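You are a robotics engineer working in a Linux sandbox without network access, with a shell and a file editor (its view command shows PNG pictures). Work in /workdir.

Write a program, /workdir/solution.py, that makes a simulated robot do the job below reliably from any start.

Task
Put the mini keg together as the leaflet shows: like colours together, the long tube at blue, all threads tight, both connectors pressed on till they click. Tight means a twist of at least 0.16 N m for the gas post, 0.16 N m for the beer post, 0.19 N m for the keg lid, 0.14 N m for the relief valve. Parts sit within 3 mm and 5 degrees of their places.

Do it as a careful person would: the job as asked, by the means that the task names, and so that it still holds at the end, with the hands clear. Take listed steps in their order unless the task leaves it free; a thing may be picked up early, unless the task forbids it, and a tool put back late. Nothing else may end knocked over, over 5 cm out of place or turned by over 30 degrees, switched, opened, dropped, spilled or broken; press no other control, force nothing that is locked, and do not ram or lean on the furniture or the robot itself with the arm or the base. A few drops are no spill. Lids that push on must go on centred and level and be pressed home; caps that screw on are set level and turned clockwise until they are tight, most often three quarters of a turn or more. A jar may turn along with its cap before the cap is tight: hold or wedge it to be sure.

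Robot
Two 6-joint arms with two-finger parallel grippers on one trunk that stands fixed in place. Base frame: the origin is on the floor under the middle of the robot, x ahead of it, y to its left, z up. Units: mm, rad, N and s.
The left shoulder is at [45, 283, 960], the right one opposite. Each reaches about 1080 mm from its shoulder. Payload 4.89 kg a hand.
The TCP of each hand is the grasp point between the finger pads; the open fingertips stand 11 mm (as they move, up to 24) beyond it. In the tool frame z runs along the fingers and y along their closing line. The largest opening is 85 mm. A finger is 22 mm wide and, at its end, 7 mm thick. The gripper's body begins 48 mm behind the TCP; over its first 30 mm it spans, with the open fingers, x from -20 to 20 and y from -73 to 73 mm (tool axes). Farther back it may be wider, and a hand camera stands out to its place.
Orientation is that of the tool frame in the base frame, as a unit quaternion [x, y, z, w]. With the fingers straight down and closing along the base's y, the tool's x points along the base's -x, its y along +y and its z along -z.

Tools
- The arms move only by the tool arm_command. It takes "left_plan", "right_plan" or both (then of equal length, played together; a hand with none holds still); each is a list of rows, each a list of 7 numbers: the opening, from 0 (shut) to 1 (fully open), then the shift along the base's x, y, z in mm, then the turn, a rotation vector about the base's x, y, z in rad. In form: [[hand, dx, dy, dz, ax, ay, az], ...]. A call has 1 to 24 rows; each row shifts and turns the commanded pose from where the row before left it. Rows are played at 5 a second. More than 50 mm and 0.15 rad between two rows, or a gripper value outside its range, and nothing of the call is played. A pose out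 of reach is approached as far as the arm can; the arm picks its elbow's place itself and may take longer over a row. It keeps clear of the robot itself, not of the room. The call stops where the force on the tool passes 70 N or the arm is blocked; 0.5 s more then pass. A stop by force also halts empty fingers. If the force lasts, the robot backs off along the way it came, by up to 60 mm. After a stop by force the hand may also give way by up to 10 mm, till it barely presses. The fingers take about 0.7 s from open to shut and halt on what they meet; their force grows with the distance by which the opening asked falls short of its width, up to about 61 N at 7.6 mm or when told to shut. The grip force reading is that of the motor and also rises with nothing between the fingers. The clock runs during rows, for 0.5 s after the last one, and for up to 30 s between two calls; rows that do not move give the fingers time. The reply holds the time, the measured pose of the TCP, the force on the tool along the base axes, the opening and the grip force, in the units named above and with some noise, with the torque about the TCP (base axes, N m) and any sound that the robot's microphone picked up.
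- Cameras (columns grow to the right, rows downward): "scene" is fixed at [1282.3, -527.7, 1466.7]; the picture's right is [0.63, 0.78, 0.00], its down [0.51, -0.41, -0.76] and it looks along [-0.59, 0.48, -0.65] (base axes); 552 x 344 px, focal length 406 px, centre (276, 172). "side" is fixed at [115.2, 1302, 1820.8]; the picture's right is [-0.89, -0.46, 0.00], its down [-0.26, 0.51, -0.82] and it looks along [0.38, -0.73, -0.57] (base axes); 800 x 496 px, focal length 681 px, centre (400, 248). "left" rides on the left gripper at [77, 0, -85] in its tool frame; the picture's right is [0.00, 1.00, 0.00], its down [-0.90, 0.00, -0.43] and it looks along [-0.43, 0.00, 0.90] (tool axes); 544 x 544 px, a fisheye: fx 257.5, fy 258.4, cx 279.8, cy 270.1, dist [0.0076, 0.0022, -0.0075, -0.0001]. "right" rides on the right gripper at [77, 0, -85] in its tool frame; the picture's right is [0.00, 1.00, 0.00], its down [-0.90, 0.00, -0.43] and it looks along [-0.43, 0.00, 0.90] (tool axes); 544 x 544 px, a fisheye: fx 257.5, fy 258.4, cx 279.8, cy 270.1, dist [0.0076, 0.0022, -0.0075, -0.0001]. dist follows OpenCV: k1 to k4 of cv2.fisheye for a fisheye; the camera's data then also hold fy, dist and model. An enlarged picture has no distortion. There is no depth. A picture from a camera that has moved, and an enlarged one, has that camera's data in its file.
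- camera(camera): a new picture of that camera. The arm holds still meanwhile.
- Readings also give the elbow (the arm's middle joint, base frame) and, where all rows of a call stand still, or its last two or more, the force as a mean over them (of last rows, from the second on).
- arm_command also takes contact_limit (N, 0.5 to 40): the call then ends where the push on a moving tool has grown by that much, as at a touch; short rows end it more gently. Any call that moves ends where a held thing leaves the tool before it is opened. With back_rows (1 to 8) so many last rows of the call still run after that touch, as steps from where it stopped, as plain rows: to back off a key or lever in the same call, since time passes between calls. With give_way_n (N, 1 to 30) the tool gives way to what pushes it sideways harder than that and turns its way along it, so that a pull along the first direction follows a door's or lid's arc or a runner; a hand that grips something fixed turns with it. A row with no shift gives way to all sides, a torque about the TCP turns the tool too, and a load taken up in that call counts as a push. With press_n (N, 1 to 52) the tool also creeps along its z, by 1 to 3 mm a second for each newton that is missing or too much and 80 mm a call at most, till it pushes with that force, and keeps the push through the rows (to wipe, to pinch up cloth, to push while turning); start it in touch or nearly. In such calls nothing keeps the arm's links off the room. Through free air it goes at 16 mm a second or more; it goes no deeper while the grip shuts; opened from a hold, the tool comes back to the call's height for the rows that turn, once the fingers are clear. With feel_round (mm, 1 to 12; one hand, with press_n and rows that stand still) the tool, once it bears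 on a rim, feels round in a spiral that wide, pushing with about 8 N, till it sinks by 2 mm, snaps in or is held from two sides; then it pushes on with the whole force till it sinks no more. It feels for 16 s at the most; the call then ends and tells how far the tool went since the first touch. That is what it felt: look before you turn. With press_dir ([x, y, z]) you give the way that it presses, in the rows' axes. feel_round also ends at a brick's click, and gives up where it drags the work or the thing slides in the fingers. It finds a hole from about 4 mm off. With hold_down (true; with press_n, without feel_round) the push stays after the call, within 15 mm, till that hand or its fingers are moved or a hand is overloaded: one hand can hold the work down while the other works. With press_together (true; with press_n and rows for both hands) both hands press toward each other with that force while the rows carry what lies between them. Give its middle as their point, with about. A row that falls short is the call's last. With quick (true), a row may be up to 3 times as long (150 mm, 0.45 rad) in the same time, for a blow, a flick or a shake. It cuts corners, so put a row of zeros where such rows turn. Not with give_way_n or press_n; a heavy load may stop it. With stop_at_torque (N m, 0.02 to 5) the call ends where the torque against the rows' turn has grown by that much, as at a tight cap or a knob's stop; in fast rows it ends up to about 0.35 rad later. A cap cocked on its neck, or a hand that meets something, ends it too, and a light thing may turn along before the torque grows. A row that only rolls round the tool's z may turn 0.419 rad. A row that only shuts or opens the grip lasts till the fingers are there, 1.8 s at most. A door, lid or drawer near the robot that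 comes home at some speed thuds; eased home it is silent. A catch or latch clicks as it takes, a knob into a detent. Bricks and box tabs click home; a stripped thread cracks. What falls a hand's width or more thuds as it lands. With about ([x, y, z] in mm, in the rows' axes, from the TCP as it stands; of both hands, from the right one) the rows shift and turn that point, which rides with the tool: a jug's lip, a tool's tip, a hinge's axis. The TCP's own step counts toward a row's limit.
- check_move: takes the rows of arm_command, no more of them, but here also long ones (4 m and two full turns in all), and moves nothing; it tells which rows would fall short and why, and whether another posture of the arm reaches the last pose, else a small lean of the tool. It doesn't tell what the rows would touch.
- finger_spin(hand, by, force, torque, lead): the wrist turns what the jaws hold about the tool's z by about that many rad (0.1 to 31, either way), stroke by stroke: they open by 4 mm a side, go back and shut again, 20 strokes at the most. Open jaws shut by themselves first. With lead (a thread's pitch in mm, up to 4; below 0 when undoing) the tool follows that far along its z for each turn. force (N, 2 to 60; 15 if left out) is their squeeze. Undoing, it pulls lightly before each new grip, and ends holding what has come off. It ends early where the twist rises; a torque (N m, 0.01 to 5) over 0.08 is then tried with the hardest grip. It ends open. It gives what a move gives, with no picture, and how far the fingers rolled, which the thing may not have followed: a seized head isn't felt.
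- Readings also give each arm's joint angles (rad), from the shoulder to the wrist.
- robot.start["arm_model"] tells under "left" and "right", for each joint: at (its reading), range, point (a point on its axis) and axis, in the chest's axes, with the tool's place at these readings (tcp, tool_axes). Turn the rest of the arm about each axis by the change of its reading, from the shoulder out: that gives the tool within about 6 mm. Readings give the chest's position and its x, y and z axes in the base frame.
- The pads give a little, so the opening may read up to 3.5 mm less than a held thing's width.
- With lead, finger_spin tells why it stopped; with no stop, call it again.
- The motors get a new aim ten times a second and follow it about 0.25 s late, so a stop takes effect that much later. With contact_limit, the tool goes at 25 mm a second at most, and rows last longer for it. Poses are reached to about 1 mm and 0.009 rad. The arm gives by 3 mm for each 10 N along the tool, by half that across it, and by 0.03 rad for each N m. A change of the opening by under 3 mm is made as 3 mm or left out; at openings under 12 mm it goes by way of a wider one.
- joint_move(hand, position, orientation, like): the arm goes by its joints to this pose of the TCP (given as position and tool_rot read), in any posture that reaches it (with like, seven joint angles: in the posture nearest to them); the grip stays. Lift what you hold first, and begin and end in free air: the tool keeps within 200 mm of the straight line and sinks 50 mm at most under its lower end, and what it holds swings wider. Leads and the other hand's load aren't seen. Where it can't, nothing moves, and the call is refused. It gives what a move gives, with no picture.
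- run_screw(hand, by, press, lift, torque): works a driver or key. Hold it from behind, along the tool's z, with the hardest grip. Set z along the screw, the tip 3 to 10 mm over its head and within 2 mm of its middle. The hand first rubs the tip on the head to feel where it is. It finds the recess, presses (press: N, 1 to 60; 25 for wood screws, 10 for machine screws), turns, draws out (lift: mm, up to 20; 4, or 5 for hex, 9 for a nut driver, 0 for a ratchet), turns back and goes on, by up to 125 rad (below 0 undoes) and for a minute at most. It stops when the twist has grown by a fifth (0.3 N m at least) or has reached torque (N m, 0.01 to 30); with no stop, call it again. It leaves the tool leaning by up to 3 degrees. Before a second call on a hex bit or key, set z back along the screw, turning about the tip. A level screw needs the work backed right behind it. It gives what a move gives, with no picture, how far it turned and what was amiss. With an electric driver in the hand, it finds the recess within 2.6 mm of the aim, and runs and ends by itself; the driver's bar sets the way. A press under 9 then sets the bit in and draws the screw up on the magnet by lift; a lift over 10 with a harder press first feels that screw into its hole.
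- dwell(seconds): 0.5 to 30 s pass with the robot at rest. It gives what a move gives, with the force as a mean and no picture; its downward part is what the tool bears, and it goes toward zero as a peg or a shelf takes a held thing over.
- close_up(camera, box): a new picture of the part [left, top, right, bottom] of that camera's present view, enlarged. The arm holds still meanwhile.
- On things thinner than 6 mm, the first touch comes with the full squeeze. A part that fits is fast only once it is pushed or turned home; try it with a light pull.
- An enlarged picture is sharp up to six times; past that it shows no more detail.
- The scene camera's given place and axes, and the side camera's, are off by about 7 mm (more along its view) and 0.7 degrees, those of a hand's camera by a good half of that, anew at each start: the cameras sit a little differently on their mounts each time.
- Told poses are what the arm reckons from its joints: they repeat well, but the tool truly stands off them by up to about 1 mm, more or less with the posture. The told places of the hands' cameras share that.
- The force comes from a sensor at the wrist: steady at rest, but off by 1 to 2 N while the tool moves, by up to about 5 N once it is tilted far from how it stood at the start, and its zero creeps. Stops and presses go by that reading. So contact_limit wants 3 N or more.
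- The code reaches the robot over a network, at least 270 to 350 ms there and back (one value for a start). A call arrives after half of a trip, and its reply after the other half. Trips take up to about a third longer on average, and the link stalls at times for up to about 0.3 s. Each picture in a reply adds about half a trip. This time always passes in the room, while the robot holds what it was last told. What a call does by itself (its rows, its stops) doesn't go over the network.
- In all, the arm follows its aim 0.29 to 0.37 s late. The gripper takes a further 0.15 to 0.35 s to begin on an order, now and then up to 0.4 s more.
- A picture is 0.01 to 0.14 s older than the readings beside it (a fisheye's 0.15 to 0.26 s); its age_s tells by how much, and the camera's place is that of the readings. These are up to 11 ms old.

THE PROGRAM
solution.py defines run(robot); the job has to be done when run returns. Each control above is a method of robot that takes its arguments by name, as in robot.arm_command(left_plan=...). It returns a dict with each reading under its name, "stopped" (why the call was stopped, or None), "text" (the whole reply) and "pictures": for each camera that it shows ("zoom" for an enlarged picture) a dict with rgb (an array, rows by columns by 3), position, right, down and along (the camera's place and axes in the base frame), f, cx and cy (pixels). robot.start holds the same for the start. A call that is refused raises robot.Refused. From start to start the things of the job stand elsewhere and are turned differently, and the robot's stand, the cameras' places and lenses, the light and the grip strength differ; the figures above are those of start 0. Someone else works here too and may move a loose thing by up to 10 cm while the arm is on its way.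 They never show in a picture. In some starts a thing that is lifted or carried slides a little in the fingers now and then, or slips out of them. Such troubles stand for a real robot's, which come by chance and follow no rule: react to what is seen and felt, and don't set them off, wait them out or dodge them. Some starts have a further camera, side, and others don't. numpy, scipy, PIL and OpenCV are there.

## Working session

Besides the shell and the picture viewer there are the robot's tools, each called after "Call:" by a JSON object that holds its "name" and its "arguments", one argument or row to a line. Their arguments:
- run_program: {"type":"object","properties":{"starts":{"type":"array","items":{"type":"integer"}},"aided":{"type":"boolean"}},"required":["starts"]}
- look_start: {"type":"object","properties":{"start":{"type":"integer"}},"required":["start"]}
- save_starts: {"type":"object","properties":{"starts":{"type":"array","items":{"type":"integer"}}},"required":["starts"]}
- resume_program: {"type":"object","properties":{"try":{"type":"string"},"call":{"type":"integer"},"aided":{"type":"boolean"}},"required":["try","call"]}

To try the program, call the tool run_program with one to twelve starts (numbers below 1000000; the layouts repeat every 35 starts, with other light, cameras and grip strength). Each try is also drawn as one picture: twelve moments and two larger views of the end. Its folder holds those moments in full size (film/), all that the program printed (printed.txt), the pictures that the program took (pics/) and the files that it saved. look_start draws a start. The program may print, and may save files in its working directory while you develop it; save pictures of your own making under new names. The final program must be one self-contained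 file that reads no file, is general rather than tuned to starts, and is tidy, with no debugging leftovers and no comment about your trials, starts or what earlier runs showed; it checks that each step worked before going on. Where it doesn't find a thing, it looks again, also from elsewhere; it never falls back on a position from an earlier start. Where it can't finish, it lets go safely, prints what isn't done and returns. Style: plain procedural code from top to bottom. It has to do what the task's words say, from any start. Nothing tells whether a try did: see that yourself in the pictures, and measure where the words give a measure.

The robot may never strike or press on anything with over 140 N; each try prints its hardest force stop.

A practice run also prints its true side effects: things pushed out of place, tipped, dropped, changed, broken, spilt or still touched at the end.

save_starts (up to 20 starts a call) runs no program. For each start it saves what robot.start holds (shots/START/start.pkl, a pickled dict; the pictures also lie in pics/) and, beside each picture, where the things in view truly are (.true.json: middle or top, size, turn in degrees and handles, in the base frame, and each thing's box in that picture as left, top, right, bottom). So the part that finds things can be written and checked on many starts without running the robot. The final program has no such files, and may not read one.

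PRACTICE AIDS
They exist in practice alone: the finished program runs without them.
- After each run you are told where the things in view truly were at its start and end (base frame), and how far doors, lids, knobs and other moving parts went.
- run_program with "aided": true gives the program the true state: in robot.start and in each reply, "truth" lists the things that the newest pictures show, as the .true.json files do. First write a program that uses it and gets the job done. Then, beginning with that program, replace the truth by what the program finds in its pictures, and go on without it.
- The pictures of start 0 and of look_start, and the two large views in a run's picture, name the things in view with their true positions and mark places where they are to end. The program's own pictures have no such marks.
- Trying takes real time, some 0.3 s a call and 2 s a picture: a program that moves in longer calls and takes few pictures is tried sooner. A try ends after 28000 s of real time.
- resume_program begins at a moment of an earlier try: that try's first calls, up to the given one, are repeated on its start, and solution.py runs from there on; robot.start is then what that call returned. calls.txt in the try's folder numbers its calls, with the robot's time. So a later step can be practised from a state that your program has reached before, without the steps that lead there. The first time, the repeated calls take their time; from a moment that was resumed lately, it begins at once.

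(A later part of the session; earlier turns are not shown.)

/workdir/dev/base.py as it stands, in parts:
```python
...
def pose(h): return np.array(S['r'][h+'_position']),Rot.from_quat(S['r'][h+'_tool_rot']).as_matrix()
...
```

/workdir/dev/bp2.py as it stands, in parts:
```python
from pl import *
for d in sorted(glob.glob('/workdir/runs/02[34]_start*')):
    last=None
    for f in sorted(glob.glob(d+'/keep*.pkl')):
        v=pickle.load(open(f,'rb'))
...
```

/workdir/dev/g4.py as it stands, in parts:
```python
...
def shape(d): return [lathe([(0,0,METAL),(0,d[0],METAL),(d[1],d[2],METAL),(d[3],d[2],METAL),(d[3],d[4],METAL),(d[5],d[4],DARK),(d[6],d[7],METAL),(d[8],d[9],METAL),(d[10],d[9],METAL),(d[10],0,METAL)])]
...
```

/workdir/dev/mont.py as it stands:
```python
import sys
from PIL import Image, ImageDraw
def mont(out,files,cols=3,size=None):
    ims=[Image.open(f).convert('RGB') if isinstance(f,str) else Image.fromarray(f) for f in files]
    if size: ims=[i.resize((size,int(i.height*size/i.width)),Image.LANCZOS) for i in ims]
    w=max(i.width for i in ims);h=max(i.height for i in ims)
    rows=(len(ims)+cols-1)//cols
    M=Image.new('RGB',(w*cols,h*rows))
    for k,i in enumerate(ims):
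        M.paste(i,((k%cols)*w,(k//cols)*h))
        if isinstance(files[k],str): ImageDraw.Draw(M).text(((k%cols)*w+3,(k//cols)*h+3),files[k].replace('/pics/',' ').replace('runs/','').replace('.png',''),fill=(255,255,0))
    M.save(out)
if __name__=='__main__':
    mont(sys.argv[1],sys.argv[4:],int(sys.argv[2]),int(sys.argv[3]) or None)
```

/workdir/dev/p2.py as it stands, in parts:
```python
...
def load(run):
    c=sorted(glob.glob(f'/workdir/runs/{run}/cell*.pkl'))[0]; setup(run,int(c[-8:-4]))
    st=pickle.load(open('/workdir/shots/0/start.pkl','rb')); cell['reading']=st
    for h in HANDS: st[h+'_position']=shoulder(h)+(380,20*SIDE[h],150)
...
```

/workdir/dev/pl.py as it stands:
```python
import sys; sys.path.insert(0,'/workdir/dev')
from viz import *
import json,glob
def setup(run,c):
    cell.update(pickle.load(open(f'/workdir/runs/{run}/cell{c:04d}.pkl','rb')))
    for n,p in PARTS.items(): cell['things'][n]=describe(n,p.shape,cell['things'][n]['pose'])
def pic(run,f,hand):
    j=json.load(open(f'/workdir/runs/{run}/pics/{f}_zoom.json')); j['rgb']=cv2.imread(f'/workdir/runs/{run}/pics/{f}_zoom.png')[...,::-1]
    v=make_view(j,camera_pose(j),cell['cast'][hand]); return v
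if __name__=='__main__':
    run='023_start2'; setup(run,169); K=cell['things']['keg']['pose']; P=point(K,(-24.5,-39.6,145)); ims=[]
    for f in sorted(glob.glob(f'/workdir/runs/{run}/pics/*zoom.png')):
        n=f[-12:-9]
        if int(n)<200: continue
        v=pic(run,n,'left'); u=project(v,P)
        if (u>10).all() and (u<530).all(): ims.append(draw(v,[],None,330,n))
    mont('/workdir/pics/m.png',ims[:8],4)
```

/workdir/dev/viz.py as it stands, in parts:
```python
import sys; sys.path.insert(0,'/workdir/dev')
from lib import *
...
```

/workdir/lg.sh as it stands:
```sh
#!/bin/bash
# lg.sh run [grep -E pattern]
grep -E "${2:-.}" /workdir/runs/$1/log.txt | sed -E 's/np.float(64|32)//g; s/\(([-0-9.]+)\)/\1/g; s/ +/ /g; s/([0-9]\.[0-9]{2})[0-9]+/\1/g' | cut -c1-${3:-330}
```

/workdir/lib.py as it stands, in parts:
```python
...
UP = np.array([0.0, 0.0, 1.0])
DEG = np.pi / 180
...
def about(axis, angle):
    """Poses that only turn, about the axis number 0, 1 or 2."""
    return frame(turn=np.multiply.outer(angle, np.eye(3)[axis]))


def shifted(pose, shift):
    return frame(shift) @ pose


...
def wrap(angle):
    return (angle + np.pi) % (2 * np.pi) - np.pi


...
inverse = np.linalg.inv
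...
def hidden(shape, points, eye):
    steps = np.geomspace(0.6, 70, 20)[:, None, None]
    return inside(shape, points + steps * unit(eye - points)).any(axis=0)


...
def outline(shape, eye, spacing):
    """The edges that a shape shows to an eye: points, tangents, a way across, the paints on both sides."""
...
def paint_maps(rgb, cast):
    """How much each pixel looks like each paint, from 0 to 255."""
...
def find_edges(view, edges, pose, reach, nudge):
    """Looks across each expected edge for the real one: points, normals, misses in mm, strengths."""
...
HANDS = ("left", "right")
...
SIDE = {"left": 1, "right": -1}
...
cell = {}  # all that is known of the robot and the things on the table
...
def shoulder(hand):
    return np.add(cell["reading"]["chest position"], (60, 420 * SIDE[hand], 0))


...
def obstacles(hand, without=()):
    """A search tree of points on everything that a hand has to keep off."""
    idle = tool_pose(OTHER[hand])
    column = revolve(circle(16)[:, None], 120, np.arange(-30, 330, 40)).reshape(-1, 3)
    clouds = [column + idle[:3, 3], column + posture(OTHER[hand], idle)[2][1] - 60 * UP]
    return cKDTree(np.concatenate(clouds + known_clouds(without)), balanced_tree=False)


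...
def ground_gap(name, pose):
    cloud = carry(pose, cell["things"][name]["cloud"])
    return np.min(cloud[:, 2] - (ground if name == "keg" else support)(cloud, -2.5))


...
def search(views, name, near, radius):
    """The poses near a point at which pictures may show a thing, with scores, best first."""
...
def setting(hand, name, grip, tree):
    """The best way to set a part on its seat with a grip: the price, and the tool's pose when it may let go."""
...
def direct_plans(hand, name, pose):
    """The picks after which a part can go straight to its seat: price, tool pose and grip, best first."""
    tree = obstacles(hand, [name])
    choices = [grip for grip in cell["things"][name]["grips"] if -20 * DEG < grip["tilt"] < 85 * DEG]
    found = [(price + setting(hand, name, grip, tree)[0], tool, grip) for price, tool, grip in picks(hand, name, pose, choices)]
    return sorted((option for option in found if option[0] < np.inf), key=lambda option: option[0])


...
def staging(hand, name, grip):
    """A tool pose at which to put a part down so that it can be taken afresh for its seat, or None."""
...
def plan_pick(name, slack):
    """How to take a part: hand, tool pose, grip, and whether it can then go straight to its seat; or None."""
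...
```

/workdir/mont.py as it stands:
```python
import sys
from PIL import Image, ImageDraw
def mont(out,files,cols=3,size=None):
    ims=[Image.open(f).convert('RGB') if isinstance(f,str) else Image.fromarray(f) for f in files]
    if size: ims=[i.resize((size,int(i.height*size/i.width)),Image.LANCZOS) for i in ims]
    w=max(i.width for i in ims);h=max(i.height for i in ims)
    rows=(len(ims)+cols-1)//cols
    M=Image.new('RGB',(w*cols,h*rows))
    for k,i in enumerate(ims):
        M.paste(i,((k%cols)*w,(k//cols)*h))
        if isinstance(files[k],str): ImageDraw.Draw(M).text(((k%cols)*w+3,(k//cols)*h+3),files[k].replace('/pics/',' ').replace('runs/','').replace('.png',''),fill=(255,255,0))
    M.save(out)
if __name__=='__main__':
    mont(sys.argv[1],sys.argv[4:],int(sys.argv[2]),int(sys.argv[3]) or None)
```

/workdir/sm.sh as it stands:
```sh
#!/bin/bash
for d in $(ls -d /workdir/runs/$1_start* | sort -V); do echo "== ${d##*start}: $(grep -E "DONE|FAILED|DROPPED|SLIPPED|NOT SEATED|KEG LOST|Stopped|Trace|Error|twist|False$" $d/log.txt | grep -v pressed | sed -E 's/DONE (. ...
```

```bash
cd /workdir && sed -n '/^def stances/,$p' src/4_find.py
```

```text
def stances(name):
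    """The ways in which a thing may rest: rows of its lean, its roll and the paint that gives it away."""
    paint = RED if name.startswith("gas") else BLUE
    return {"keg": [(0, 0, RED), (0, 0, BLUE)],
            "tube": [(0, 0, DARK), (87, 0, METAL), (180, 0, METAL)],
            "poppet": [(tilt, 0, METAL) for tilt in (0, 60, 90, 180)],
            "post": [(tilt, 0, paint) for tilt in (0, 90, 110)],
            "lid": [(0, 0, METAL)],
            "valve": [(tilt, 0, GREEN) for tilt in (0, 90, 180)],
            "connector": [(0, 0, paint), (180, 0, paint)] + [(tilt, roll, paint) for tilt in (85, 105) for roll in (-20, 200)],
            }[cell["things"][name]["kind"]]


def bare_plate(view):
    """Where a picture shows the keg's plate and nothing that belongs on it."""
    keg = cell["things"]["keg"]
    cloud, plate = keg["cloud"], np.zeros_like(view["free"])
    level = (abs(cloud[:, 2] - PLATE) < 0.1) & (length(cloud[:, :2]) < PLATE_RADIUS - 2)
    blot(plate, view, carry(keg["pose"], cloud[level]), 4, 1)
    rings = length(cloud[:, None] - [GAS_PORT, BEER_PORT]).min(axis=1) < 16
    blot(plate, view, carry(keg["pose"], cloud[rings | (cloud[:, 2] > PLATE + 0.1)]), 2, 0)
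    return plate * view["free"]


def search_maps(view, name):
    """Paint maps in which all that is not table, board or plate counts as metal, and known things are blanked."""
    maps = view["maps"] / np.float32(255)
    light = cv2.GaussianBlur(view["rgb"][..., 1].astype(np.float32), (0, 0), 0.8) + 12
    board = np.zeros_like(view["free"])
    plate = np.zeros_like(board) if name == "keg" else bare_plate(view)
    for pose in cell["boards"]:
        blot(board, view, carry(pose, grid(np.linspace(-128, 128, 65), np.linspace(-78, 78, 40), (0, -7))), 3, 1)
    window = int(70 * view["focal"][0] / (view["pose"][2, 3] - TABLE))
    on_board, on_plate = (ramp(light / (ndimage.grey_closing(light * area, window) + 1), 0.9, darkest)
                          for area, darkest in ((board, 0.7), (plate, 0.5)))
    maps[METAL] = np.select([plate > 0, board > 0], [on_plate, np.maximum((1 - maps[MINT]) * (light < 255), 0.7 * on_board)],
                            maps.sum(axis=0).clip(0, 1))
    rims = np.concatenate([carry(pose, board_edges(view, UP, 200)[0]) for pose in cell["boards"]])
    blot(maps[METAL], view, np.concatenate([rims, rims - BOARD_SIZE[2] * UP]), 1.3, 0.25)
    unknown = view["free"].copy()
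    for cloud in known_clouds([name])[1:]:
        blot(unknown, view, cloud, 2 if len(cloud) < 1500 else 6, 0)
    return maps * (unknown | plate)


def guesses(view, maps, name, near, radius):
    """Poses in which a thing's paints fall on the right colours of one picture, with scores."""
    thing = cell["things"][name]
    points, normals, paints = thing["marks"]
    eye, scale = view["pose"][:3, 3], pixels_per_mm(view, near)
    size = length(points.std(axis=0))
    keen = np.stack([cv2.GaussianBlur(layer, (0, 0), 0.06 * size * scale)
                     - cv2.blur(layer, (int(4 * size * scale),) * 2) for layer in maps[:METAL + 1]])
    found = []
    for tilt, roll, key in stances(name):
        stance = about(1, tilt * DEG) @ about(2, roll * DEG)
        telling = points[(paints == key) & (normals @ stance[2, :3] > -0.1) & ~hidden(thing["shape"], points, 1e4 * stance[2, :3])]
        anchor, extent = telling.mean(axis=0), length((telling @ stance[:2, :3].T).std(axis=0))
        turns = circle(1 if tilt % 180 == 0 and len(thing["shape"]) == 1 else 36)
        poses = about(2, turns) @ stance @ frame(-anchor)
        height = -carry(poses[0], thing["cloud"])[:, 2].min()
        blobs = ndimage.uniform_filter(ndimage.uniform_filter(keen[key], extent * scale), extent * scale)
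        rows, columns = np.nonzero((blobs == ndimage.maximum_filter(blobs, 1.5 * extent * scale)) & (blobs > 0.05))
        for peak in np.argsort(-blobs[rows, columns])[:10]:
            ray = view["pose"][:3, :3] @ np.append(((columns[peak], rows[peak]) - view["centre"]) / view["focal"], 1)
            high, low = eye + np.outer(TABLE + np.array([PLATE, 5]) + height - eye[2], ray / ray[2])
            level = TABLE + PLATE if name != "keg" and support(high) == TABLE + PLATE else ground(low)
            spot = eye + ray * (level + height - eye[2]) / ray[2]
            if length((spot - near)[:2]) > radius or abs(point(inverse(work_frame()), spot)[1]) > 560:
                continue
            shifts = grid(*[np.linspace(-0.3, 0.3, 5) * extent] * 2, [0])
            trials = frame(spot + shifts)[:, None] @ poses
            facing = np.maximum(normals @ np.swapaxes(poses[:, :3, :3], 1, 2) @ unit(-ray), 0)
            pixels = np.clip(project(view, carry(trials, points)) + 0.5, 0, np.array(keen.shape[:0:-1]) - 1).astype(int)
            scores = (keen[paints, pixels[..., 1], pixels[..., 0]] * facing).sum(axis=-1) / facing.sum(axis=-1)
            for _ in range(min(len(turns), 2)):
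                shift, turn = np.unravel_index(scores.argmax(), scores.shape)
                found.append((scores[shift, turn], trials[shift, turn]))
                scores[:, abs(wrap(turns - turns[turn])) < 1.2] = -1
    return found


def paint_match(views, maps, thing, pose):
    """How well a thing's paints agree with pictures, from 0 to 1."""
    points, normals, paints = thing["marks"]
    values, weights = [], []
    for view, layers in zip(views, maps):
        eye = point(inverse(pose), view["pose"][:3, 3])
        pixels = project(view, carry(pose, points))[None]
        values.append(np.choose(paints, [sample(layer, pixels)[0] for layer in layers]))
        shows = ~hidden(thing["shape"], points, eye) * sample(view["free"], pixels)[0]
        weights.append(np.maximum(dot(normals, unit(eye - points)), 0) * shows)
    return np.sum(np.multiply(values, weights)) / (np.sum(weights) + 2)


def best_roll(views, maps, shape, pose):
    """A connector's pose, turned about its axis till its barb lies on metal beside its body."""
    rolls = pose @ about(2, circle(24))
    barb = carry(rolls, skin(shape[1:], 3)[0])
    scores = np.zeros(len(rolls))
    for view, layers in zip(views, maps):
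        metal = layers[METAL].copy()
        blot(metal, view, carry(pose, skin(shape[:1], 2)[0]), 2, 0.4)
        scores += sample(metal, project(view, barb)).mean(axis=1)
        scores += [2 * find_edges(view, shape_edges(shape[1:], 1.5), roll, 2, 0)[3].sum() / 100 for roll in rolls]
    return rolls[scores.argmax()]


def shape_edges(shape, spacing):
    return lambda view, eye: outline(shape, eye, spacing)


def settle(views, name, pose, reaches):
    """Fits a resting thing to pictures, from a pose near its true one."""
    thing = cell["things"][name]
    middle = thing["cloud"].mean(axis=0)
    stands = abs(pose[2, 2]) > 0.999 and name != "lid"
    spread = (6, 6, 1, 0.003, 0.003, 0.2) if stands else (5, 5, 5, 0.2, 0.2, 0.4)
    spacing = max(1.0, 0.06 * length(thing["cloud"].std(axis=0)[:2]))
    return fit(views, shape_edges(thing["shape"], spacing), pose, middle, np.array(spread), reaches)


def ground_gap(name, pose):
    cloud = carry(pose, cell["things"][name]["cloud"])
    return np.min(cloud[:, 2] - (ground if name == "keg" else support)(cloud, -2.5))


def weigh(views, maps, name, pose):
    """Fits a guess to the pictures; gives its score and its pose."""
    thing = cell["things"][name]
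    pose, match = settle(views, name, pose, (8, 4, 2) if name in ("keg", "lid") else (4, 2))
    if any(length(heart(name, pose) - place) < 6 for place in thing["not at"]):
        match = 0
    return match * paint_match(views, maps, thing, pose) * ramp(abs(ground_gap(name, pose)), 12, 3), pose


def variations(views, maps, name, pose):
    """Other poses to try for a thing that seems to lie at one."""
    thing = cell["things"][name]
    if name.endswith("connector"):
        return [best_roll(views, maps, thing["shape"], pose)]
    if name == "lid":
        return frame(pose[:3, 3] + revolve(circle(6), 9, 0))
    if thing["kind"] not in ("poppet", "tube") or abs(pose[2, 2]) > 0.9:
        return []
    middle = thing["cloud"].mean(axis=0)
    centre = point(pose, middle)
    level = frame((*centre[:2], support(centre) + 5), np.arctan2(pose[1, 2], pose[0, 2]) * UP)
    changes = grid((-5, 0, 5), (-0.2, 0.2, np.pi - 0.2, np.pi + 0.2))
    return level @ frame(np.outer(changes[:, 0], (1, 0, 0))) @ about(2, changes[:, 1]) @ about(1, np.pi / 2) @ frame(-middle)


def apart(name, found):
    """Of scored poses, the best one at each place, best first."""
    middle = cell["things"][name]["cloud"].mean(axis=0)
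    kept = []
    for score, pose in sorted(found, key=lambda candidate: -candidate[0]):
        if all(length(point(pose, middle) - point(other, middle)) > 20 for _, other in kept):
            kept.append((score, pose))
    return kept


def search(views, name, near, radius):
    """The poses near a point at which pictures may show a thing, with scores, best first."""
    maps = [search_maps(view, name) for view in views]
    poses = [] if cell["things"][name]["pose"] is None else [cell["things"][name]["pose"]]
    for view, layers in zip(views, maps):
        poses += [pose for _, pose in sorted(guesses(view, layers, name, near, radius), key=lambda guess: -guess[0])[:8]]
    found = apart(name, [weigh(views, maps, name, pose) for pose in poses])
    for _, pose in found[:3]:
        found += [weigh(views, maps, name, other) for other in variations(views, maps, name, pose)]
    return apart(name, found)


def heart(name, pose):
    """The point of a thing to aim a camera at."""
    top = cell["things"][name]["shape"][0]["z"].max()
    return point(pose, (top if name == "keg" else max(top / 2, top - 30)) * UP)


def inspect(name, pose):
    """Looks closely, from two sides, where a thing should be; keeps its pose if it is there."""
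    thing = cell["things"][name]
    radius = {"keg": 85, "long tube": 60}.get(name, 50)
    for _ in range(2):
        target, views = heart(name, pose), []
        for _ in range(2):
            views += look_with_any_hand(target, 200, radius, views)
        thing["pose"] = pose
        found = search(views, name, target, 1.3 * radius) if len(views) == 2 else []
        thing["pose"] = None
        if not found or found[0][0] < 0.07:
            return False
        pose, match = settle(views, name, found[0][1], (1.5, 0.7))
        print("  inspect", name, [round(f[0], 2) for f in found[:3]], round(match, 2), heart(name, pose), round(ground_gap(name, pose), 1))  # DEBUG
        if length(heart(name, pose) - target) < 0.6 * radius:
            if found[0][0] + match > 0.38:
                thing["pose"] = shifted(pose, -np.clip(ground_gap(name, pose), -3, 3) * (name != "keg") * UP)
            break
    return thing["pose"] is not None


def look_with_any_hand(target, distance, radius, others=(), slant=20 * DEG):
    """A list of one view of a point, or of none."""
    near = nearest_hand(target)
    for hand in [cell["holder"]] if cell["held"] else [near, OTHER[near]]:
        view = look(hand, target, distance, radius, others, slant)
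        if view:
            return [view]
    return []


def survey(centre, spacing):
    """Wide views of the table round a point."""
    views = []
    for corner in np.array([(-0.8, -1, 0), (-0.8, 1, 0), (1, 1, 0), (1, -1, 0)]):
        views += look_with_any_hand(centre + spacing * work_frame()[:3, :3] @ corner, 340, 165, slant=12 * DEG)
    return views


def find_in(views, name, near, radius):
    """Checks the likeliest places at which wide views show a thing."""
    found = search(views, name, near, radius) if views else []
    cell["things"][name]["pose"] = None
    return any(inspect(name, pose) for score, pose in found[:4] if score > 0.03)


def find_again(name, pose):
    """Finds a thing where it was last, else near there, else anywhere on the table."""
    return inspect(name, pose) or find_near(name, heart(name, pose))


def find_near(name, near):
    views = look_with_any_hand(near, 340, 165, slant=12 * DEG)
    return find_in(views + look_with_any_hand(near, 340, 165, views), name, near, 200) or find_anywhere(name, near)


def find_anywhere(name, near):
    centres = sorted(carry(work_frame(), grid([0], (-340, 0, 340), [0])), key=lambda centre: length(centre - near))
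    return any(find_in(survey(centre, 115), name, centre, 330) for centre in centres)


def find_boards():
    """Finds the two boards in the first pictures, else in further ones; gives those pictures."""
    views = [make_view(picture, camera_pose(picture)) for picture in cell["robot"].start["pictures"].values()]
    cell["boards"] = guess_boards(views)
    for hand, swing in itertools.product(HANDS, (0, 0.7)):
        if len(cell["boards"]) == 2:
            break
        lookout = frame(shoulder(hand), swing * SIDE[hand] * UP) @ frame((480, 0, 220)) @ DOWNWARD @ about(1, -0.3)
        if travel(hand, lookout, rest=2):
            for camera in (hand, "scene"):
                picture = cell["robot"].camera(camera=camera)["pictures"][camera]
                views.append(make_view(picture, camera_pose(picture)))
            cell["boards"] = guess_boards(views)
    return views


def find_everything():
    """Finds boards, leaflet, keg and parts; tells whether the work can begin."""
    first_views = find_boards()
    if len(cell["boards"]) < 2:
        return False
    cell["fixtures"] = [surroundings_cloud(), leaflet_cloud([]), carry(work_frame(), grid(*[np.arange(-200, 201, 20)] * 2, [150]))]
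    surveys = []
    for number, board in enumerate(cell["boards"]):
        views = survey(board[:3, 3], 95)
        for hand in {view["hand"] for view in views}:
            cell["cast"][hand] = colour_cast([view for view in views if view["hand"] == hand], board)
        for view in views:
            view.update(cast=cell["cast"][view["hand"]], maps=paint_maps(view["rgb"], cell["cast"][view["hand"]]))
        spread = np.array([20, 20, 1e-3, 1e-5, 1e-5, 0.1])
        cell["boards"][number] = facing_away(fit(views, board_edges, board, np.zeros(3), spread, (30, 20, 10, 5, 2.5, 1.5))[0])
        surveys.append(views)
    cell["fixtures"][1:] = [boss_clouds(board) for board in cell["boards"]] + [leaflet_cloud(first_views + sum(surveys, []))]

    middle = point(work_frame(), PLATE * UP)
    if not (find_in(look_with_any_hand(middle, 340, 170), "keg", middle, 300) or find_anywhere("keg", middle)):
        return False
    blue = [sum(search_maps(view, None)[BLUE].mean() for view in views) for views in surveys]
    gas_side, beer_side = np.argsort(blue)
    holder = boss_poses(cell["boards"][beer_side])[0]
    cell["fixtures"].append(carry(holder, skin([boss(11.5, 35)], 2)[0]))
    inspect("long tube", holder)
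    for side, names in ((beer_side, ("beer connector", "beer post", "valve", "beer poppet")),
                        (gas_side, ("gas connector", "gas post", "lid", "short tube", "gas poppet"))):
        for name in names:
            find_in(surveys[side], name, cell["boards"][side][:3, 3], 290)
    for name in reversed(PARTS):
        if cell["things"][name]["pose"] is None:
            find_anywhere(name, middle)
    return True
```

```bash
cd /workdir && export OMP_NUM_THREADS=1 OPENBLAS_NUM_THREADS=1 && cat dev/viz.py | head -30; cat > dev/y1.py <<'E'
import sys; sys.path.insert(0,'/workdir/dev')
from viz import *
import glob,re,os
cases=[]
if not os.path.exists('/tmp/barbs.pkl'):
  for d in sorted(glob.glob('/workdir/runs/02[34]_start*')):
    L=[l for l in open(d+'/log.txt') if re.search('on seat .* connector|  TRUE .* connector',l)]
    K=[]
    for f in sorted(glob.glob(d+'/keep*.pkl'))[40:]:
        v=pickle.load(open(f,'rb'))
        if v['tag'].startswith('on') and 'connector' in v['tag']: K.append(f)
    if len(K)!=len(L): print('skip',d,len(K),len(L)); continue
    for i in range(0,len(K),2):
        est=float(L[i].split()[-1]); tr=float(L[i+1].split(']')[1].split()[1])
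        cases.append((d[14:],K[i:i+2],est,tr))
  pickle.dump(cases,open('/tmp/barbs.pkl','wb'))
cases=pickle.load(open('/tmp/barbs.pkl','rb'))
def barb_scores(views,shape,pose,turns):
    scores=np.zeros(len(turns))
    for view in views:
        def edges(_,eye):
            columns=outline(shape[1:],eye,0.8)
            seen=~hidden(shape[:1],columns[0],eye)
            return [c[seen] for c in columns]
        for i,t in enumerate(turns):
            _,_,miss,strength=find_edges(view,edges,pose@about(2,t),1.5,0)
            scores[i]+=np.sum(strength*np.exp(-0.5*(miss/0.5)**2))/200
    return scores
out=[]
for d,fs,est,tr in cases:
    views=[pickle.load(open(f,'rb')) for f in fs]
    for v in views: v['maps']=paint_maps(v['rgb'],v['cast'])
    turns=np.arange(-40,41,1.0)
    s=barb_scores(views,views[0]['shape'],views[0]['fit'],turns*DEG)
    b=s.argmax(); err=wrap((est-tr)*DEG)/DEG
    out.append((err,err+turns[b],s[b],s[abs(turns-turns[b])>6].max()))
    if abs(out[-1][0])>2.5 or abs(out[-1][1])>2.5 or out[-1][3]>0.8*s[b]: print(d,fs[0][-7:-4],np.round(out[-1],2))
out=np.array(out); print(len(out),np.median(abs(out),axis=0),out[:,2].min())
E
time python3 dev/y1.py
```

```text
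import sys; sys.path.insert(0,'/workdir/dev')
from lib import *
import lib,pickle,time
from mont import mont
np.set_printoptions(precision=2,suppress=True,linewidth=200)
def draw(view,items,crop=None,size=300,text=''):
    im=view['rgb'].astype(np.uint8)
    uvs=[project(view,carry(p,e(view,point(inverse(p),view['pose'][:3,3]))[0])) for e,p in items]
    if crop is None: lo=np.zeros(2); s=size/max(im.shape[:2])
    else:
        uv=uvs[0]; c=(uv.max(0)+uv.min(0))/2; h=(uv.max(0)-uv.min(0)).max()/2*crop; lo=c-h; s=size/(2*h)
    im=cv2.warpAffine(im,np.array([[s,0,-lo[0]*s],[0,s,-lo[1]*s]]),(size,size),flags=cv2.INTER_CUBIC)
    for uv in uvs:
        for u in (uv-lo)*s:
            if abs(u).max()<1e4: cv2.circle(im,(int(u[0]*16),int(u[1]*16)),10,(0,255,255),-1,cv2.LINE_AA,4)
    cv2.putText(im,text,(2,12),0,.42,(255,255,255),1,cv2.LINE_AA)
    return im
def E(shape,sp=1.): return lambda v,eye: outline(shape,eye,sp)
024_start21 104 [12.5  -1.5   0.39  0.25]
024_start21 108 [10.   -0.    0.42  0.26]
80 [0.3  0.3  0.39 0.22] 0.2394022395953565
real	0m18.997s
user	0m16.357s
sys	0m1.017s
```

```bash
cd /workdir && export OMP_NUM_THREADS=1 OPENBLAS_NUM_THREADS=1 && sed -i 's/turns=np.arange(-40,41,1.0)/turns=np.arange(-180,180,2.0)/' dev/y1.py && python3 dev/y1.py; cat dev/p2.py; ./lg.sh 024_start23 'inspect beer poppet|plan|DONE' 120 | head -14
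```

```text
024_start21 104 [12.5  -1.5   0.39  0.24]
024_start21 108 [10.   -0.    0.42  0.24]
80 [0.3  0.3  0.39 0.21] 0.2394022395953565
from pl import *
def load(run):
    c=sorted(glob.glob(f'/workdir/runs/{run}/cell*.pkl'))[0]; setup(run,int(c[-8:-4]))
    st=pickle.load(open('/workdir/shots/0/start.pkl','rb')); cell['reading']=st
    for h in HANDS: st[h+'_position']=shoulder(h)+(380,20*SIDE[h],150)
def one(run):
    load(run); out=[]; rem=list(PARTS)
    def mk(s): cell['things']['keg']['pose']=shifted(cell['things']['keg']['pose'],s)
    lib.move_keg=mk; draw_keg_near()
    for n in PARTS:
        r=plan_pick(n,10) if cell['things'][n]['pose'] is not None else None
        if r is None: out.append(f'{n}: NONE')
        else:
            h,tool,g,direct=r; pr=direct_plans(h,n,cell['things'][n]['pose'])
            out.append(f"{h[0]}{g['tilt']/DEG:.0f}/{g['width']:.0f} {g['price']:.1f} {pr[0][0] if pr else 99:.0f}{'' if direct else 'S'}")
        rem.remove(n); note_fitted(rem)
    return run[9:]+' '+'|'.join(out)
if __name__=='__main__':
    import multiprocessing as mp; cv2.setNumThreads(1)
    for o in mp.Pool(2).imap(one,[f'{sys.argv[1]}_start{s}' for s in sys.argv[2:]]): print(o,flush=True)
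 inspect beer poppet [0.1, 0.07, 0.03] 0.13 [ 125.31 -552.47 744.98] -1.8
 inspect beer poppet [0.09, 0.07, 0.06] 0.13 [ 138.63 -552.11 743.69] -3.5
 inspect beer poppet [0.24, 0.08] 0.36 [ 323.22 -695.85 752.24] -1.8
 plan right 55 7.7 2.3 True
DONE short tube
 plan right 62 7.7 0.6 True
DONE long tube
 plan right 0 9.4 0.8 True
DONE gas poppet
 inspect beer poppet [0.24, 0.06, 0.02] 0.36 [ 323.29 -694.75 752.93] -0.9
 plan right -105 9.4 1.1 False
 inspect beer poppet [0.23] 0.36 [ 790.83 -308.39 753.12] -0.7
 plan right -90 9.4 0.6 False
 inspect beer poppet [0.23] 0.35 [ 790.76 -307.55 753.45] -0.4
```

```bash
cd /workdir && export OMP_NUM_THREADS=1 OPENBLAS_NUM_THREADS=1 && cat > dev/p3.py <<'E'
from pl import *
setup('024_start23',179)
st=pickle.load(open('/workdir/shots/23/start.pkl','rb')); cell['reading']=st
for h in HANDS: st[h+'_position']=shoulder(h)+(380,20*SIDE[h],150)
n='beer poppet'; th=cell['things'][n]
print(cell['things']['keg']['pose'][:3,3], shoulder('right'))
for k in range(3):
    h,tool,g,direct=plan_pick(n,10)
    print(h,g['tilt']/DEG,direct,[(hh,round(p,1),round(gg['tilt']/DEG),round(setting(hh,n,gg,obstacles(hh,[n]))[0],1)) for hh in HANDS for p,_,gg in direct_plans(hh,n,th['pose'])[:3]], th['pose'][:3,3], th['pose'][:3,2])
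    if direct: break
    gg=dict(g,pose=inverse(tool)@th['pose'])
    t=staging(h,n,gg); th['pose']=shifted(t@gg['pose'],-0.5*UP)
    for dz in (0,-0.3,-0.6):
      print('  ',dz,ground_gap(n,th['pose']),[(hh,round(p,1),round(gg['tilt']/DEG)) for hh in HANDS for p,_,gg in direct_plans(hh,n,shifted(th['pose'],dz*UP))[:3]])
E
cd dev && time python3 p3.py
```

```text
[ 583.15 -500.39  739.76] [  59.8 -420.   960.1]
right 105.0 False [] [ 337.53 -693.34  753.39] [-0.98 -0.17  0.05]
   0 -0.00017569185069987725 [('left', np.float64(7.0), 55)]
   -0.3 -0.00017569185069987725 [('left', np.float64(7.0), 55)]
   -0.6 -0.00017569185069987725 [('left', np.float64(7.0), 55)]
right 80.0 False [('left', np.float64(7.0), 55, np.float64(2.5))] [ 805.72 -311.2   753.75] [-0.97  0.26 -0.  ]
   0 -0.0001756918508135641 [('left', np.float64(7.0), 55)]
   -0.3 -0.0001756918508135641 [('left', np.float64(7.0), 55)]
   -0.6 -0.0001756918508135641 [('left', np.float64(7.0), 55)]
right 80.0 False [('left', np.float64(7.0), 55, np.float64(2.5))] [ 805.72 -311.2   753.75] [-0.97  0.26 -0.  ]
   0 -0.00017569185069987725 [('left', np.float64(7.0), 55)]
   -0.3 -0.00017569185069987725 [('left', np.float64(7.0), 55)]
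   -0.6 -0.00017569185069987725 [('left', np.float64(7.0), 55)]
real	0m29.956s
user	0m29.576s
sys	0m0.174s
```

```bash
cd /workdir; cat exp/r2.py; for r in 026 027 028; do echo == $r; ls -d runs/$r*; cut -c1-170 runs/$r*/log.txt | tail -22; done; sed -n '275,292p' runs/024_start15/calls.log | cut -c1-260
```

```text
def main(robot):
    resume(robot,'024_start15/cell0248.pkl')
    cell['aim']={h:tool_pose(h) for h in HANDS}; cell['opening']['left']=18.4
    K=cell['things']['keg']['pose']; P=point(K,BEER_PORT+41*UP); G=np.array([747.3,38.6,0])
    def rep(s):
        t=robot.camera(camera='side')['truth']; t=t.get('things') if isinstance(t,dict) else t
        L=[(x['centre'],x['tilt']) for x in t if not isinstance(x,str) and (x['name'] in('poppet','gas post'))]
        print(s,tool_pose('left')[2,3],cell['reading']['left_wrist_force'],bool(cell['reading']['stopped']),point(inverse(tool_pose('left')),P).round(),L)
    def yaw(a): move('left',frame(G,a*DEG*UP)@frame(-G)@T,speed=3,rest=1)
    T=tool_pose('left'); spot=point(inverse(T),G+926*UP); yaw(15); yaw(30); steer('left',spot,G+926*UP); rep('away')
    nudge('left',-28*UP,speed=1.2,contact_limit=4); steer('left',spot,G+(0,-1.3,898))
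    for step in (6,2,2,2,2):
        nudge('left',-step*UP,speed=1.2,contact_limit=4); rep('down')
    set_jaws('left',38); nudge('left',90*UP,speed=10); set_jaws('left',27)
    gs=frame(P)@about(2,np.arange(-180,180,10)*DEG)@frame(-T[:3,3])@T@frame((25,65,40))
    far=length((carry(gs,hand_balls(27)[:-5,:3])-G)[...,:2]).min(axis=1); st=np.maximum(strain('left',gs),strain('left',shifted(gs,90*UP)))
    print(far.round(),st); goal=gs[np.argmin(st+(far<45)*9)]
    move('left',shifted(goal,90*UP),shifted(goal,12*UP),speed=15,rest=2); rep('over')
    for step in (4,4,2,2,2,2,3,3,3,3,3):
        nudge('left',-step*UP,speed=1.2,contact_limit=4); rep('probe')
== 026
runs/026_start15
loaded
away 949.0 [0.7, 1.2, 0.9] False [-23. -89.  17.] [([748.0, 38.0, 906.0], 0), ([838.0, 61.0, 906.0], 0), ([747.0, 40.0, 947.0], 0)]
down 926.5 [0.7, 1.3, 1.3] False [ -7. -89.   1.] [([748.0, 38.0, 906.0], 0), ([838.0, 61.0, 906.0], 0), ([748.0, 40.0, 924.0], 0)]
down 919.8 [0.5, 1.1, 1.3] False [ -2. -88.  -3.] [([748.0, 38.0, 906.0], 0), ([838.0, 61.0, 906.0], 0), ([747.0, 40.0, 918.0], 0)]
down 917.5 [0.2, 1.0, 3.8] False [ -1. -89.  -5.] [([748.0, 38.0, 906.0], 0), ([838.0, 61.0, 906.0], 0), ([747.0, 40.0, 915.0], 0)]
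down 917.6 [0.4, 0.9, 2.5] True [ -1. -89.  -5.] [([748.0, 38.0, 906.0], 0), ([838.0, 61.0, 906.0], 0), ([748.0, 40.0, 915.0], 0)]
down 917.6 [0.5, 1.1, 2.1] True [ -1. -89.  -5.] [([748.0, 38.0, 906.0], 0), ([838.0, 61.0, 906.0], 0), ([747.0, 40.0, 915.0], 0)]
down 917.6 [0.5, 1.1, 2.1] True [ -1. -89.  -5.] [([748.0, 38.0, 906.0], 0), ([838.0, 61.0, 906.0], 0), ([747.0, 40.0, 915.0], 0)]
down 917.6 [0.3, 1.0, 2.1] True [ -1. -89.  -5.] [([748.0, 38.0, 906.0], 0), ([838.0, 61.0, 906.0], 0), ([747.0, 40.0, 915.0], 0)]
up 918.6 [0.2, 1.1, 1.1] False [ -1. -89.  -4.] [([748.0, 38.0, 906.0], 0), ([838.0, 61.0, 906.0], 0), ([747.0, 40.0, 916.0], 0)]
20 919.2 [0.4, 1.6, 0.9] False [-13. -84. -15.] [([748.0, 38.0, 906.0], 0), ([838.0, 61.0, 906.0], 0), ([747.0, 40.0, 917.0], 0)]
10 918.4 [0.3, 1.8, 1.6] False [-22. -75. -24.] [([748.0, 38.0, 906.0], 0), ([838.0, 61.0, 906.0], 0), ([748.0, 40.0, 916.0], 0)]
0 918.8 [0.1, 2.0, 1.6] False [-32. -64. -33.] [([748.0, 38.0, 906.0], 0), ([838.0, 61.0, 906.0], 0), ([748.0, 39.0, 917.0], 0)]
-3 917.6 [0.1, 2.0, 2.0] False [-32. -62. -37.] [([748.0, 38.0, 906.0], 0), ([838.0, 61.0, 906.0], 0), ([748.0, 40.0, 916.0], 0)]
-6 919.7 [0.0, 1.7, 1.5] False [-36. -57. -37.] [([748.0, 38.0, 906.0], 0), ([838.0, 61.0, 906.0], 0), ([749.0, 40.0, 918.0], 0)]
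-9 918.1 [0.4, 2.3, 2.1] False [-38. -53. -41.] [([748.0, 38.0, 906.0], 0), ([838.0, 61.0, 906.0], 0), ([748.0, 39.0, 916.0], 0)]
-12 918.4 [0.3, 2.3, 2.0] False [-39. -50. -42.] [([748.0, 38.0, 906.0], 0), ([838.0, 61.0, 906.0], 0), ([748.0, 39.0, 916.0], 0)]
-15 918.7 [0.4, 2.1, 1.8] False [-41. -45. -43.] [([748.0, 38.0, 906.0], 0), ([838.0, 61.0, 906.0], 0), ([748.0, 39.0, 917.0], 0)]
-18 919.0 [-0.1, 1.8, 2.2] False [-43. -41. -45.] [([748.0, 38.0, 906.0], 0), ([838.0, 61.0, 906.0], 0), ([748.0, 39.0, 917.0], 0)]
== 027
runs/027_start15
loaded
away 948.4 [0.7, 0.9, 1.1] False [-23. -89.  17.] [([748.0, 38.0, 906.0], 0), ([838.0, 61.0, 906.0], 0), ([747.0, 40.0, 946.0], 0)]
down 917.6 [0.4, 1.0, 1.6] True [ -1. -89.  -5.] [([748.0, 38.0, 906.0], 0), ([838.0, 61.0, 906.0], 0), ([747.0, 40.0, 915.0], 0)]
down 917.6 [0.6, 1.1, 1.7] True [ -1. -89.  -5.] [([748.0, 38.0, 906.0], 0), ([838.0, 61.0, 906.0], 0), ([747.0, 40.0, 915.0], 0)]
down 917.6 [0.4, 1.2, 2.1] True [ -1. -89.  -5.] [([748.0, 38.0, 906.0], 0), ([838.0, 61.0, 906.0], 0), ([747.0, 40.0, 915.0], 0)]
down 917.6 [0.5, 0.8, 2.0] True [ -1. -89.  -5.] [([748.0, 38.0, 906.0], 0), ([838.0, 61.0, 906.0], 0), ([747.0, 40.0, 915.0], 0)]
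down 917.6 [0.5, 1.1, 2.1] True [ -1. -89.  -5.] [([748.0, 38.0, 906.0], 0), ([838.0, 61.0, 906.0], 0), ([747.0, 40.0, 915.0], 0)]
over 1002.8 [-0.1, 1.9, 2.1] False [-67. -73.  52.] [([746.0, 44.0, 907.0], 29), ([838.0, 61.0, 906.0], 0), ([745.0, 46.0, 911.0], 21)]
probe 998.7 [-0.1, 1.6, 1.8] False [-64. -73.  49.] [([746.0, 44.0, 907.0], 29), ([838.0, 61.0, 906.0], 0), ([745.0, 46.0, 911.0], 21)]
probe 994.0 [0.1, 1.9, 2.7] False [-62. -73.  45.] [([746.0, 44.0, 907.0], 29), ([838.0, 61.0, 906.0], 0), ([745.0, 46.0, 911.0], 21)]
probe 992.8 [-0.2, 1.8, 2.6] False [-61. -72.  44.] [([746.0, 44.0, 907.0], 29), ([838.0, 61.0, 906.0], 0), ([745.0, 46.0, 911.0], 21)]
probe 990.5 [0.2, 1.8, 2.5] False [-60. -72.  42.] [([746.0, 44.0, 907.0], 29), ([838.0, 61.0, 906.0], 0), ([745.0, 46.0, 911.0], 21)]
probe 988.1 [0.0, 1.6, 2.7] False [-59. -72.  40.] [([746.0, 44.0, 907.0], 29), ([838.0, 61.0, 906.0], 0), ([745.0, 46.0, 911.0], 21)]
probe 986.7 [0.2, 1.6, 2.4] False [-58. -72.  38.] [([746.0, 44.0, 907.0], 29), ([838.0, 61.0, 906.0], 0), ([745.0, 46.0, 911.0], 21)]
probe 983.1 [0.1, 1.1, 2.4] False [-56. -72.  35.] [([746.0, 44.0, 907.0], 29), ([838.0, 61.0, 906.0], 0), ([745.0, 46.0, 911.0], 21)]
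probe 979.8 [-0.1, 1.4, 2.4] False [-55. -72.  32.] [([746.0, 44.0, 907.0], 29), ([838.0, 61.0, 906.0], 0), ([745.0, 46.0, 911.0], 21)]
probe 977.8 [0.0, 1.5, 2.1] False [-53. -72.  31.] [([746.0, 44.0, 907.0], 29), ([838.0, 61.0, 906.0], 0), ([745.0, 46.0, 911.0], 21)]
probe 974.1 [0.1, 1.6, 2.7] False [-51. -72.  28.] [([746.0, 44.0, 907.0], 29), ([838.0, 61.0, 906.0], 0), ([745.0, 46.0, 911.0], 21)]
probe 971.8 [0.1, 1.3, 2.4] False [-50. -72.  26.] [([746.0, 44.0, 907.0], 29), ([838.0, 61.0, 906.0], 0), ([745.0, 46.0, 911.0], 21)]
== 028
runs/028_start15
loaded
away 949.7 [0.6, 1.5, 0.6] False [-24. -88.  18.] [([748.0, 38.0, 906.0], 0), ([838.0, 61.0, 906.0], 0), ([748.0, 40.0, 948.0], 0)]
down 914.9 [0.6, 1.2, 1.2] False [  0. -88.  -8.] [([748.0, 38.0, 906.0], 0), ([838.0, 61.0, 906.0], 0), ([748.0, 39.0, 913.0], 0)]
down 912.9 [0.3, 1.3, 0.9] False [  1. -88.  -9.] [([748.0, 38.0, 906.0], 0), ([838.0, 61.0, 906.0], 0), ([748.0, 39.0, 911.0], 0)]
down 910.0 [0.5, 1.1, 0.9] True [  3. -89. -11.] [([748.0, 38.0, 906.0], 0), ([837.0, 61.0, 906.0], 0), ([747.0, 39.0, 908.0], 0)]
down 910.0 [0.8, 1.1, 1.9] True [  3. -89. -11.] [([748.0, 38.0, 906.0], 0), ([837.0, 61.0, 906.0], 0), ([747.0, 39.0, 908.0], 0)]
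down 910.0 [0.9, 1.0, 2.0] True [  3. -89. -11.] [([748.0, 38.0, 906.0], 0), ([837.0, 61.0, 906.0], 0), ([747.0, 39.0, 908.0], 0)]
[88. 90. 93. 96. 98. 99. 98. 97. 97. 94. 90. 83. 72. 58. 43. 28. 15.  5. 14.  4.  2.  5.  6. 10. 21. 35. 49. 64. 72. 77. 77. 77. 79. 80. 83. 85.] [ 1.41  1.88  2.35  2.8 
  0.09  0.52  0.95]
over 921.6 [0.1, -2.2, -2.0] False [-34. -65. -32.] [([748.0, 38.0, 906.0], 0), ([837.0, 61.0, 906.0], 0), ([747.0, 39.0, 908.0], 0)]
probe 918.6 [0.1, -1.8, -1.8] False [-32. -65. -34.] [([748.0, 38.0, 906.0], 0), ([837.0, 61.0, 906.0], 0), ([747.0, 39.0, 908.0], 0)]
probe 914.2 [0.4, -2.1, -1.9] False [-29. -65. -37.] [([748.0, 38.0, 906.0], 0), ([837.0, 61.0, 906.0], 0), ([747.0, 39.0, 908.0], 0)]
probe 912.3 [-0.1, -2.3, -1.8] False [-27. -65. -39.] [([748.0, 38.0, 906.0], 0), ([837.0, 61.0, 906.0], 0), ([747.0, 39.0, 908.0], 0)]
probe 910.3 [0.1, -2.4, -1.9] False [-26. -65. -40.] [([748.0, 38.0, 906.0], 0), ([837.0, 61.0, 906.0], 0), ([747.0, 39.0, 908.0], 0)]
probe 908.3 [-0.3, -2.3, -2.0] False [-24. -65. -42.] [([748.0, 38.0, 906.0], 0), ([837.0, 61.0, 906.0], 0), ([747.0, 39.0, 908.0], 0)]
probe 906.1 [-0.1, -2.1, -2.0] False [-23. -65. -43.] [([748.0, 38.0, 906.0], 0), ([837.0, 61.0, 906.0], 0), ([747.0, 39.0, 908.0], 0)]
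probe 902.7 [0.0, -1.9, -2.0] False [-21. -65. -46.] [([748.0, 38.0, 906.0], 0), ([837.0, 61.0, 906.0], 0), ([747.0, 39.0, 908.0], 0)]
probe 899.8 [0.0, -2.4, -2.0] False [-19. -65. -48.] [([748.0, 38.0, 906.0], 0), ([837.0, 61.0, 906.0], 0), ([747.0, 39.0, 908.0], 0)]
probe 896.7 [0.0, -2.2, -2.0] False [-16. -65. -50.] [([748.0, 38.0, 906.0], 0), ([837.0, 61.0, 906.0], 0), ([747.0, 39.0, 908.0], 0)]
probe 893.8 [0.3, -1.9, -2.4] False [-14. -65. -52.] [([748.0, 38.0, 906.0], 0), ([837.0, 61.0, 906.0], 0), ([747.0, 39.0, 908.0], 0)]
probe 891.2 [0.1, -1.9, -2.7] False [-12. -65. -54.] [([748.0, 38.0, 906.0], 0), ([837.0, 61.0, 906.0], 0), ([747.0, 39.0, 908.0], 0)]
275 585.5 arm_c {contact_limit: 5} l x6 o18.4 [ 0. 0. -18.] [0. 0. 0.] -> p[757.9 53.8 952.2] f[0.45 1.77 2.01] t[-0.01 -0.03 0.01] w27.1 j0.98
276 close {camera: left box: [215 254 339 378]}
277 close {camera: left box: [161 294 373 505]}
278 588.3 arm_c l x2 o18.4 [-0. 1.4 -4.2] [0. 0. 0.] -> p[758.1 55.9 947.8] f[0.2 1.8 1.9] t[-0.01 -0.06 0.06] w27.1 j0.98
279 589.6 arm_c l x2 o18.4 [-0.2 -0.7 0.2] [0. 0. 0.] -> p[757.5 54.4 947.5] f[0.6 2.0 2.3] t[-0.01 -0.03 0.03] w27.1 j0.98
280 591.0 arm_c l x2 o18.4 [0.4 0.8 0.5] [0. 0. 0.] -> p[758.1 55.8 948.7] f[0.4 2.0 1.9] t[-0.05 -0.03 0.04] w27.1 j0.98
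281 596.7 arm_c {contact_limit: 4} l x24 o18.4 [ 0. 0. -28.6] [0. 0. 0.] -> p[758.1 55.3 919.6] f[0.6 1.3 2.0] t[0.05 -0.04 0.01] w27.1 j0.98
282 599.5 arm_c {contact_limit: 4} l x11 o18.4 [ 0. 0. -13.1] [0. 0. 0.] -> p[757.6 55.1 909.9] f[-1.2 0.4 3.0] t[-0.02 0.03 0.04] w27.1 j0.98 heard: thud thud | stopped in row 10 (left hand): the force on the tool changed by as much as was asked; the commande
283 601.5 arm_c l x3 o37.4 [0. 0. 0.] [0. 0. 0.] -> p[758.3 55.5 909.9] f[-0.36 1.27 2.24] t[-0.03 -0.03 0.03] w37.7 j0.98 heard: thud
284 603.5 arm_c l x5 o37.4 [16.9 27.3 31.5] [-0. 0. 0.] -> p[775.3 83.3 941.6] f[0.0 1.5 2.1] t[-0.02 -0.06 0.03] w37.7 j0.94
285 605.6 arm_c l x6 o37.4 [ 3. 39.2 13.8] [0.06 0.29 0.41] -> p[777.9 122.6 955.9] f[0.48 1.58 1.86] t[-0.02 -0.03 0.01] w37.7 j1.36
286 close {camera: left box: [209 163 350 304]}
287 609.6 arm_c l x12 o37.4 [-33. -92.7 50.6] [ 0.9 -0.65 -0.56] -> p[745.0 29.7 1007.1] f[-0.01 -0.62 -0.49] t[0.13 -0.04 0.0] w37.7 j1.47
288 close {camera: left box: [209 163 351 304]}
289 camer {camera: scene}
290 614.5 arm_c l x12 o41.4 [ 2.5 8.8 -45.6] [-0.15 0.28 -1.31] -> p[747.1 38.7 960.2] f[0.22 0.21 -0.07] t[-0.02 0.03 0.0] w41.5 j0.05
291 close {camera: left box: [213 222 340 349]}
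292 close {camera: left box: [245 191 447 392]}
```

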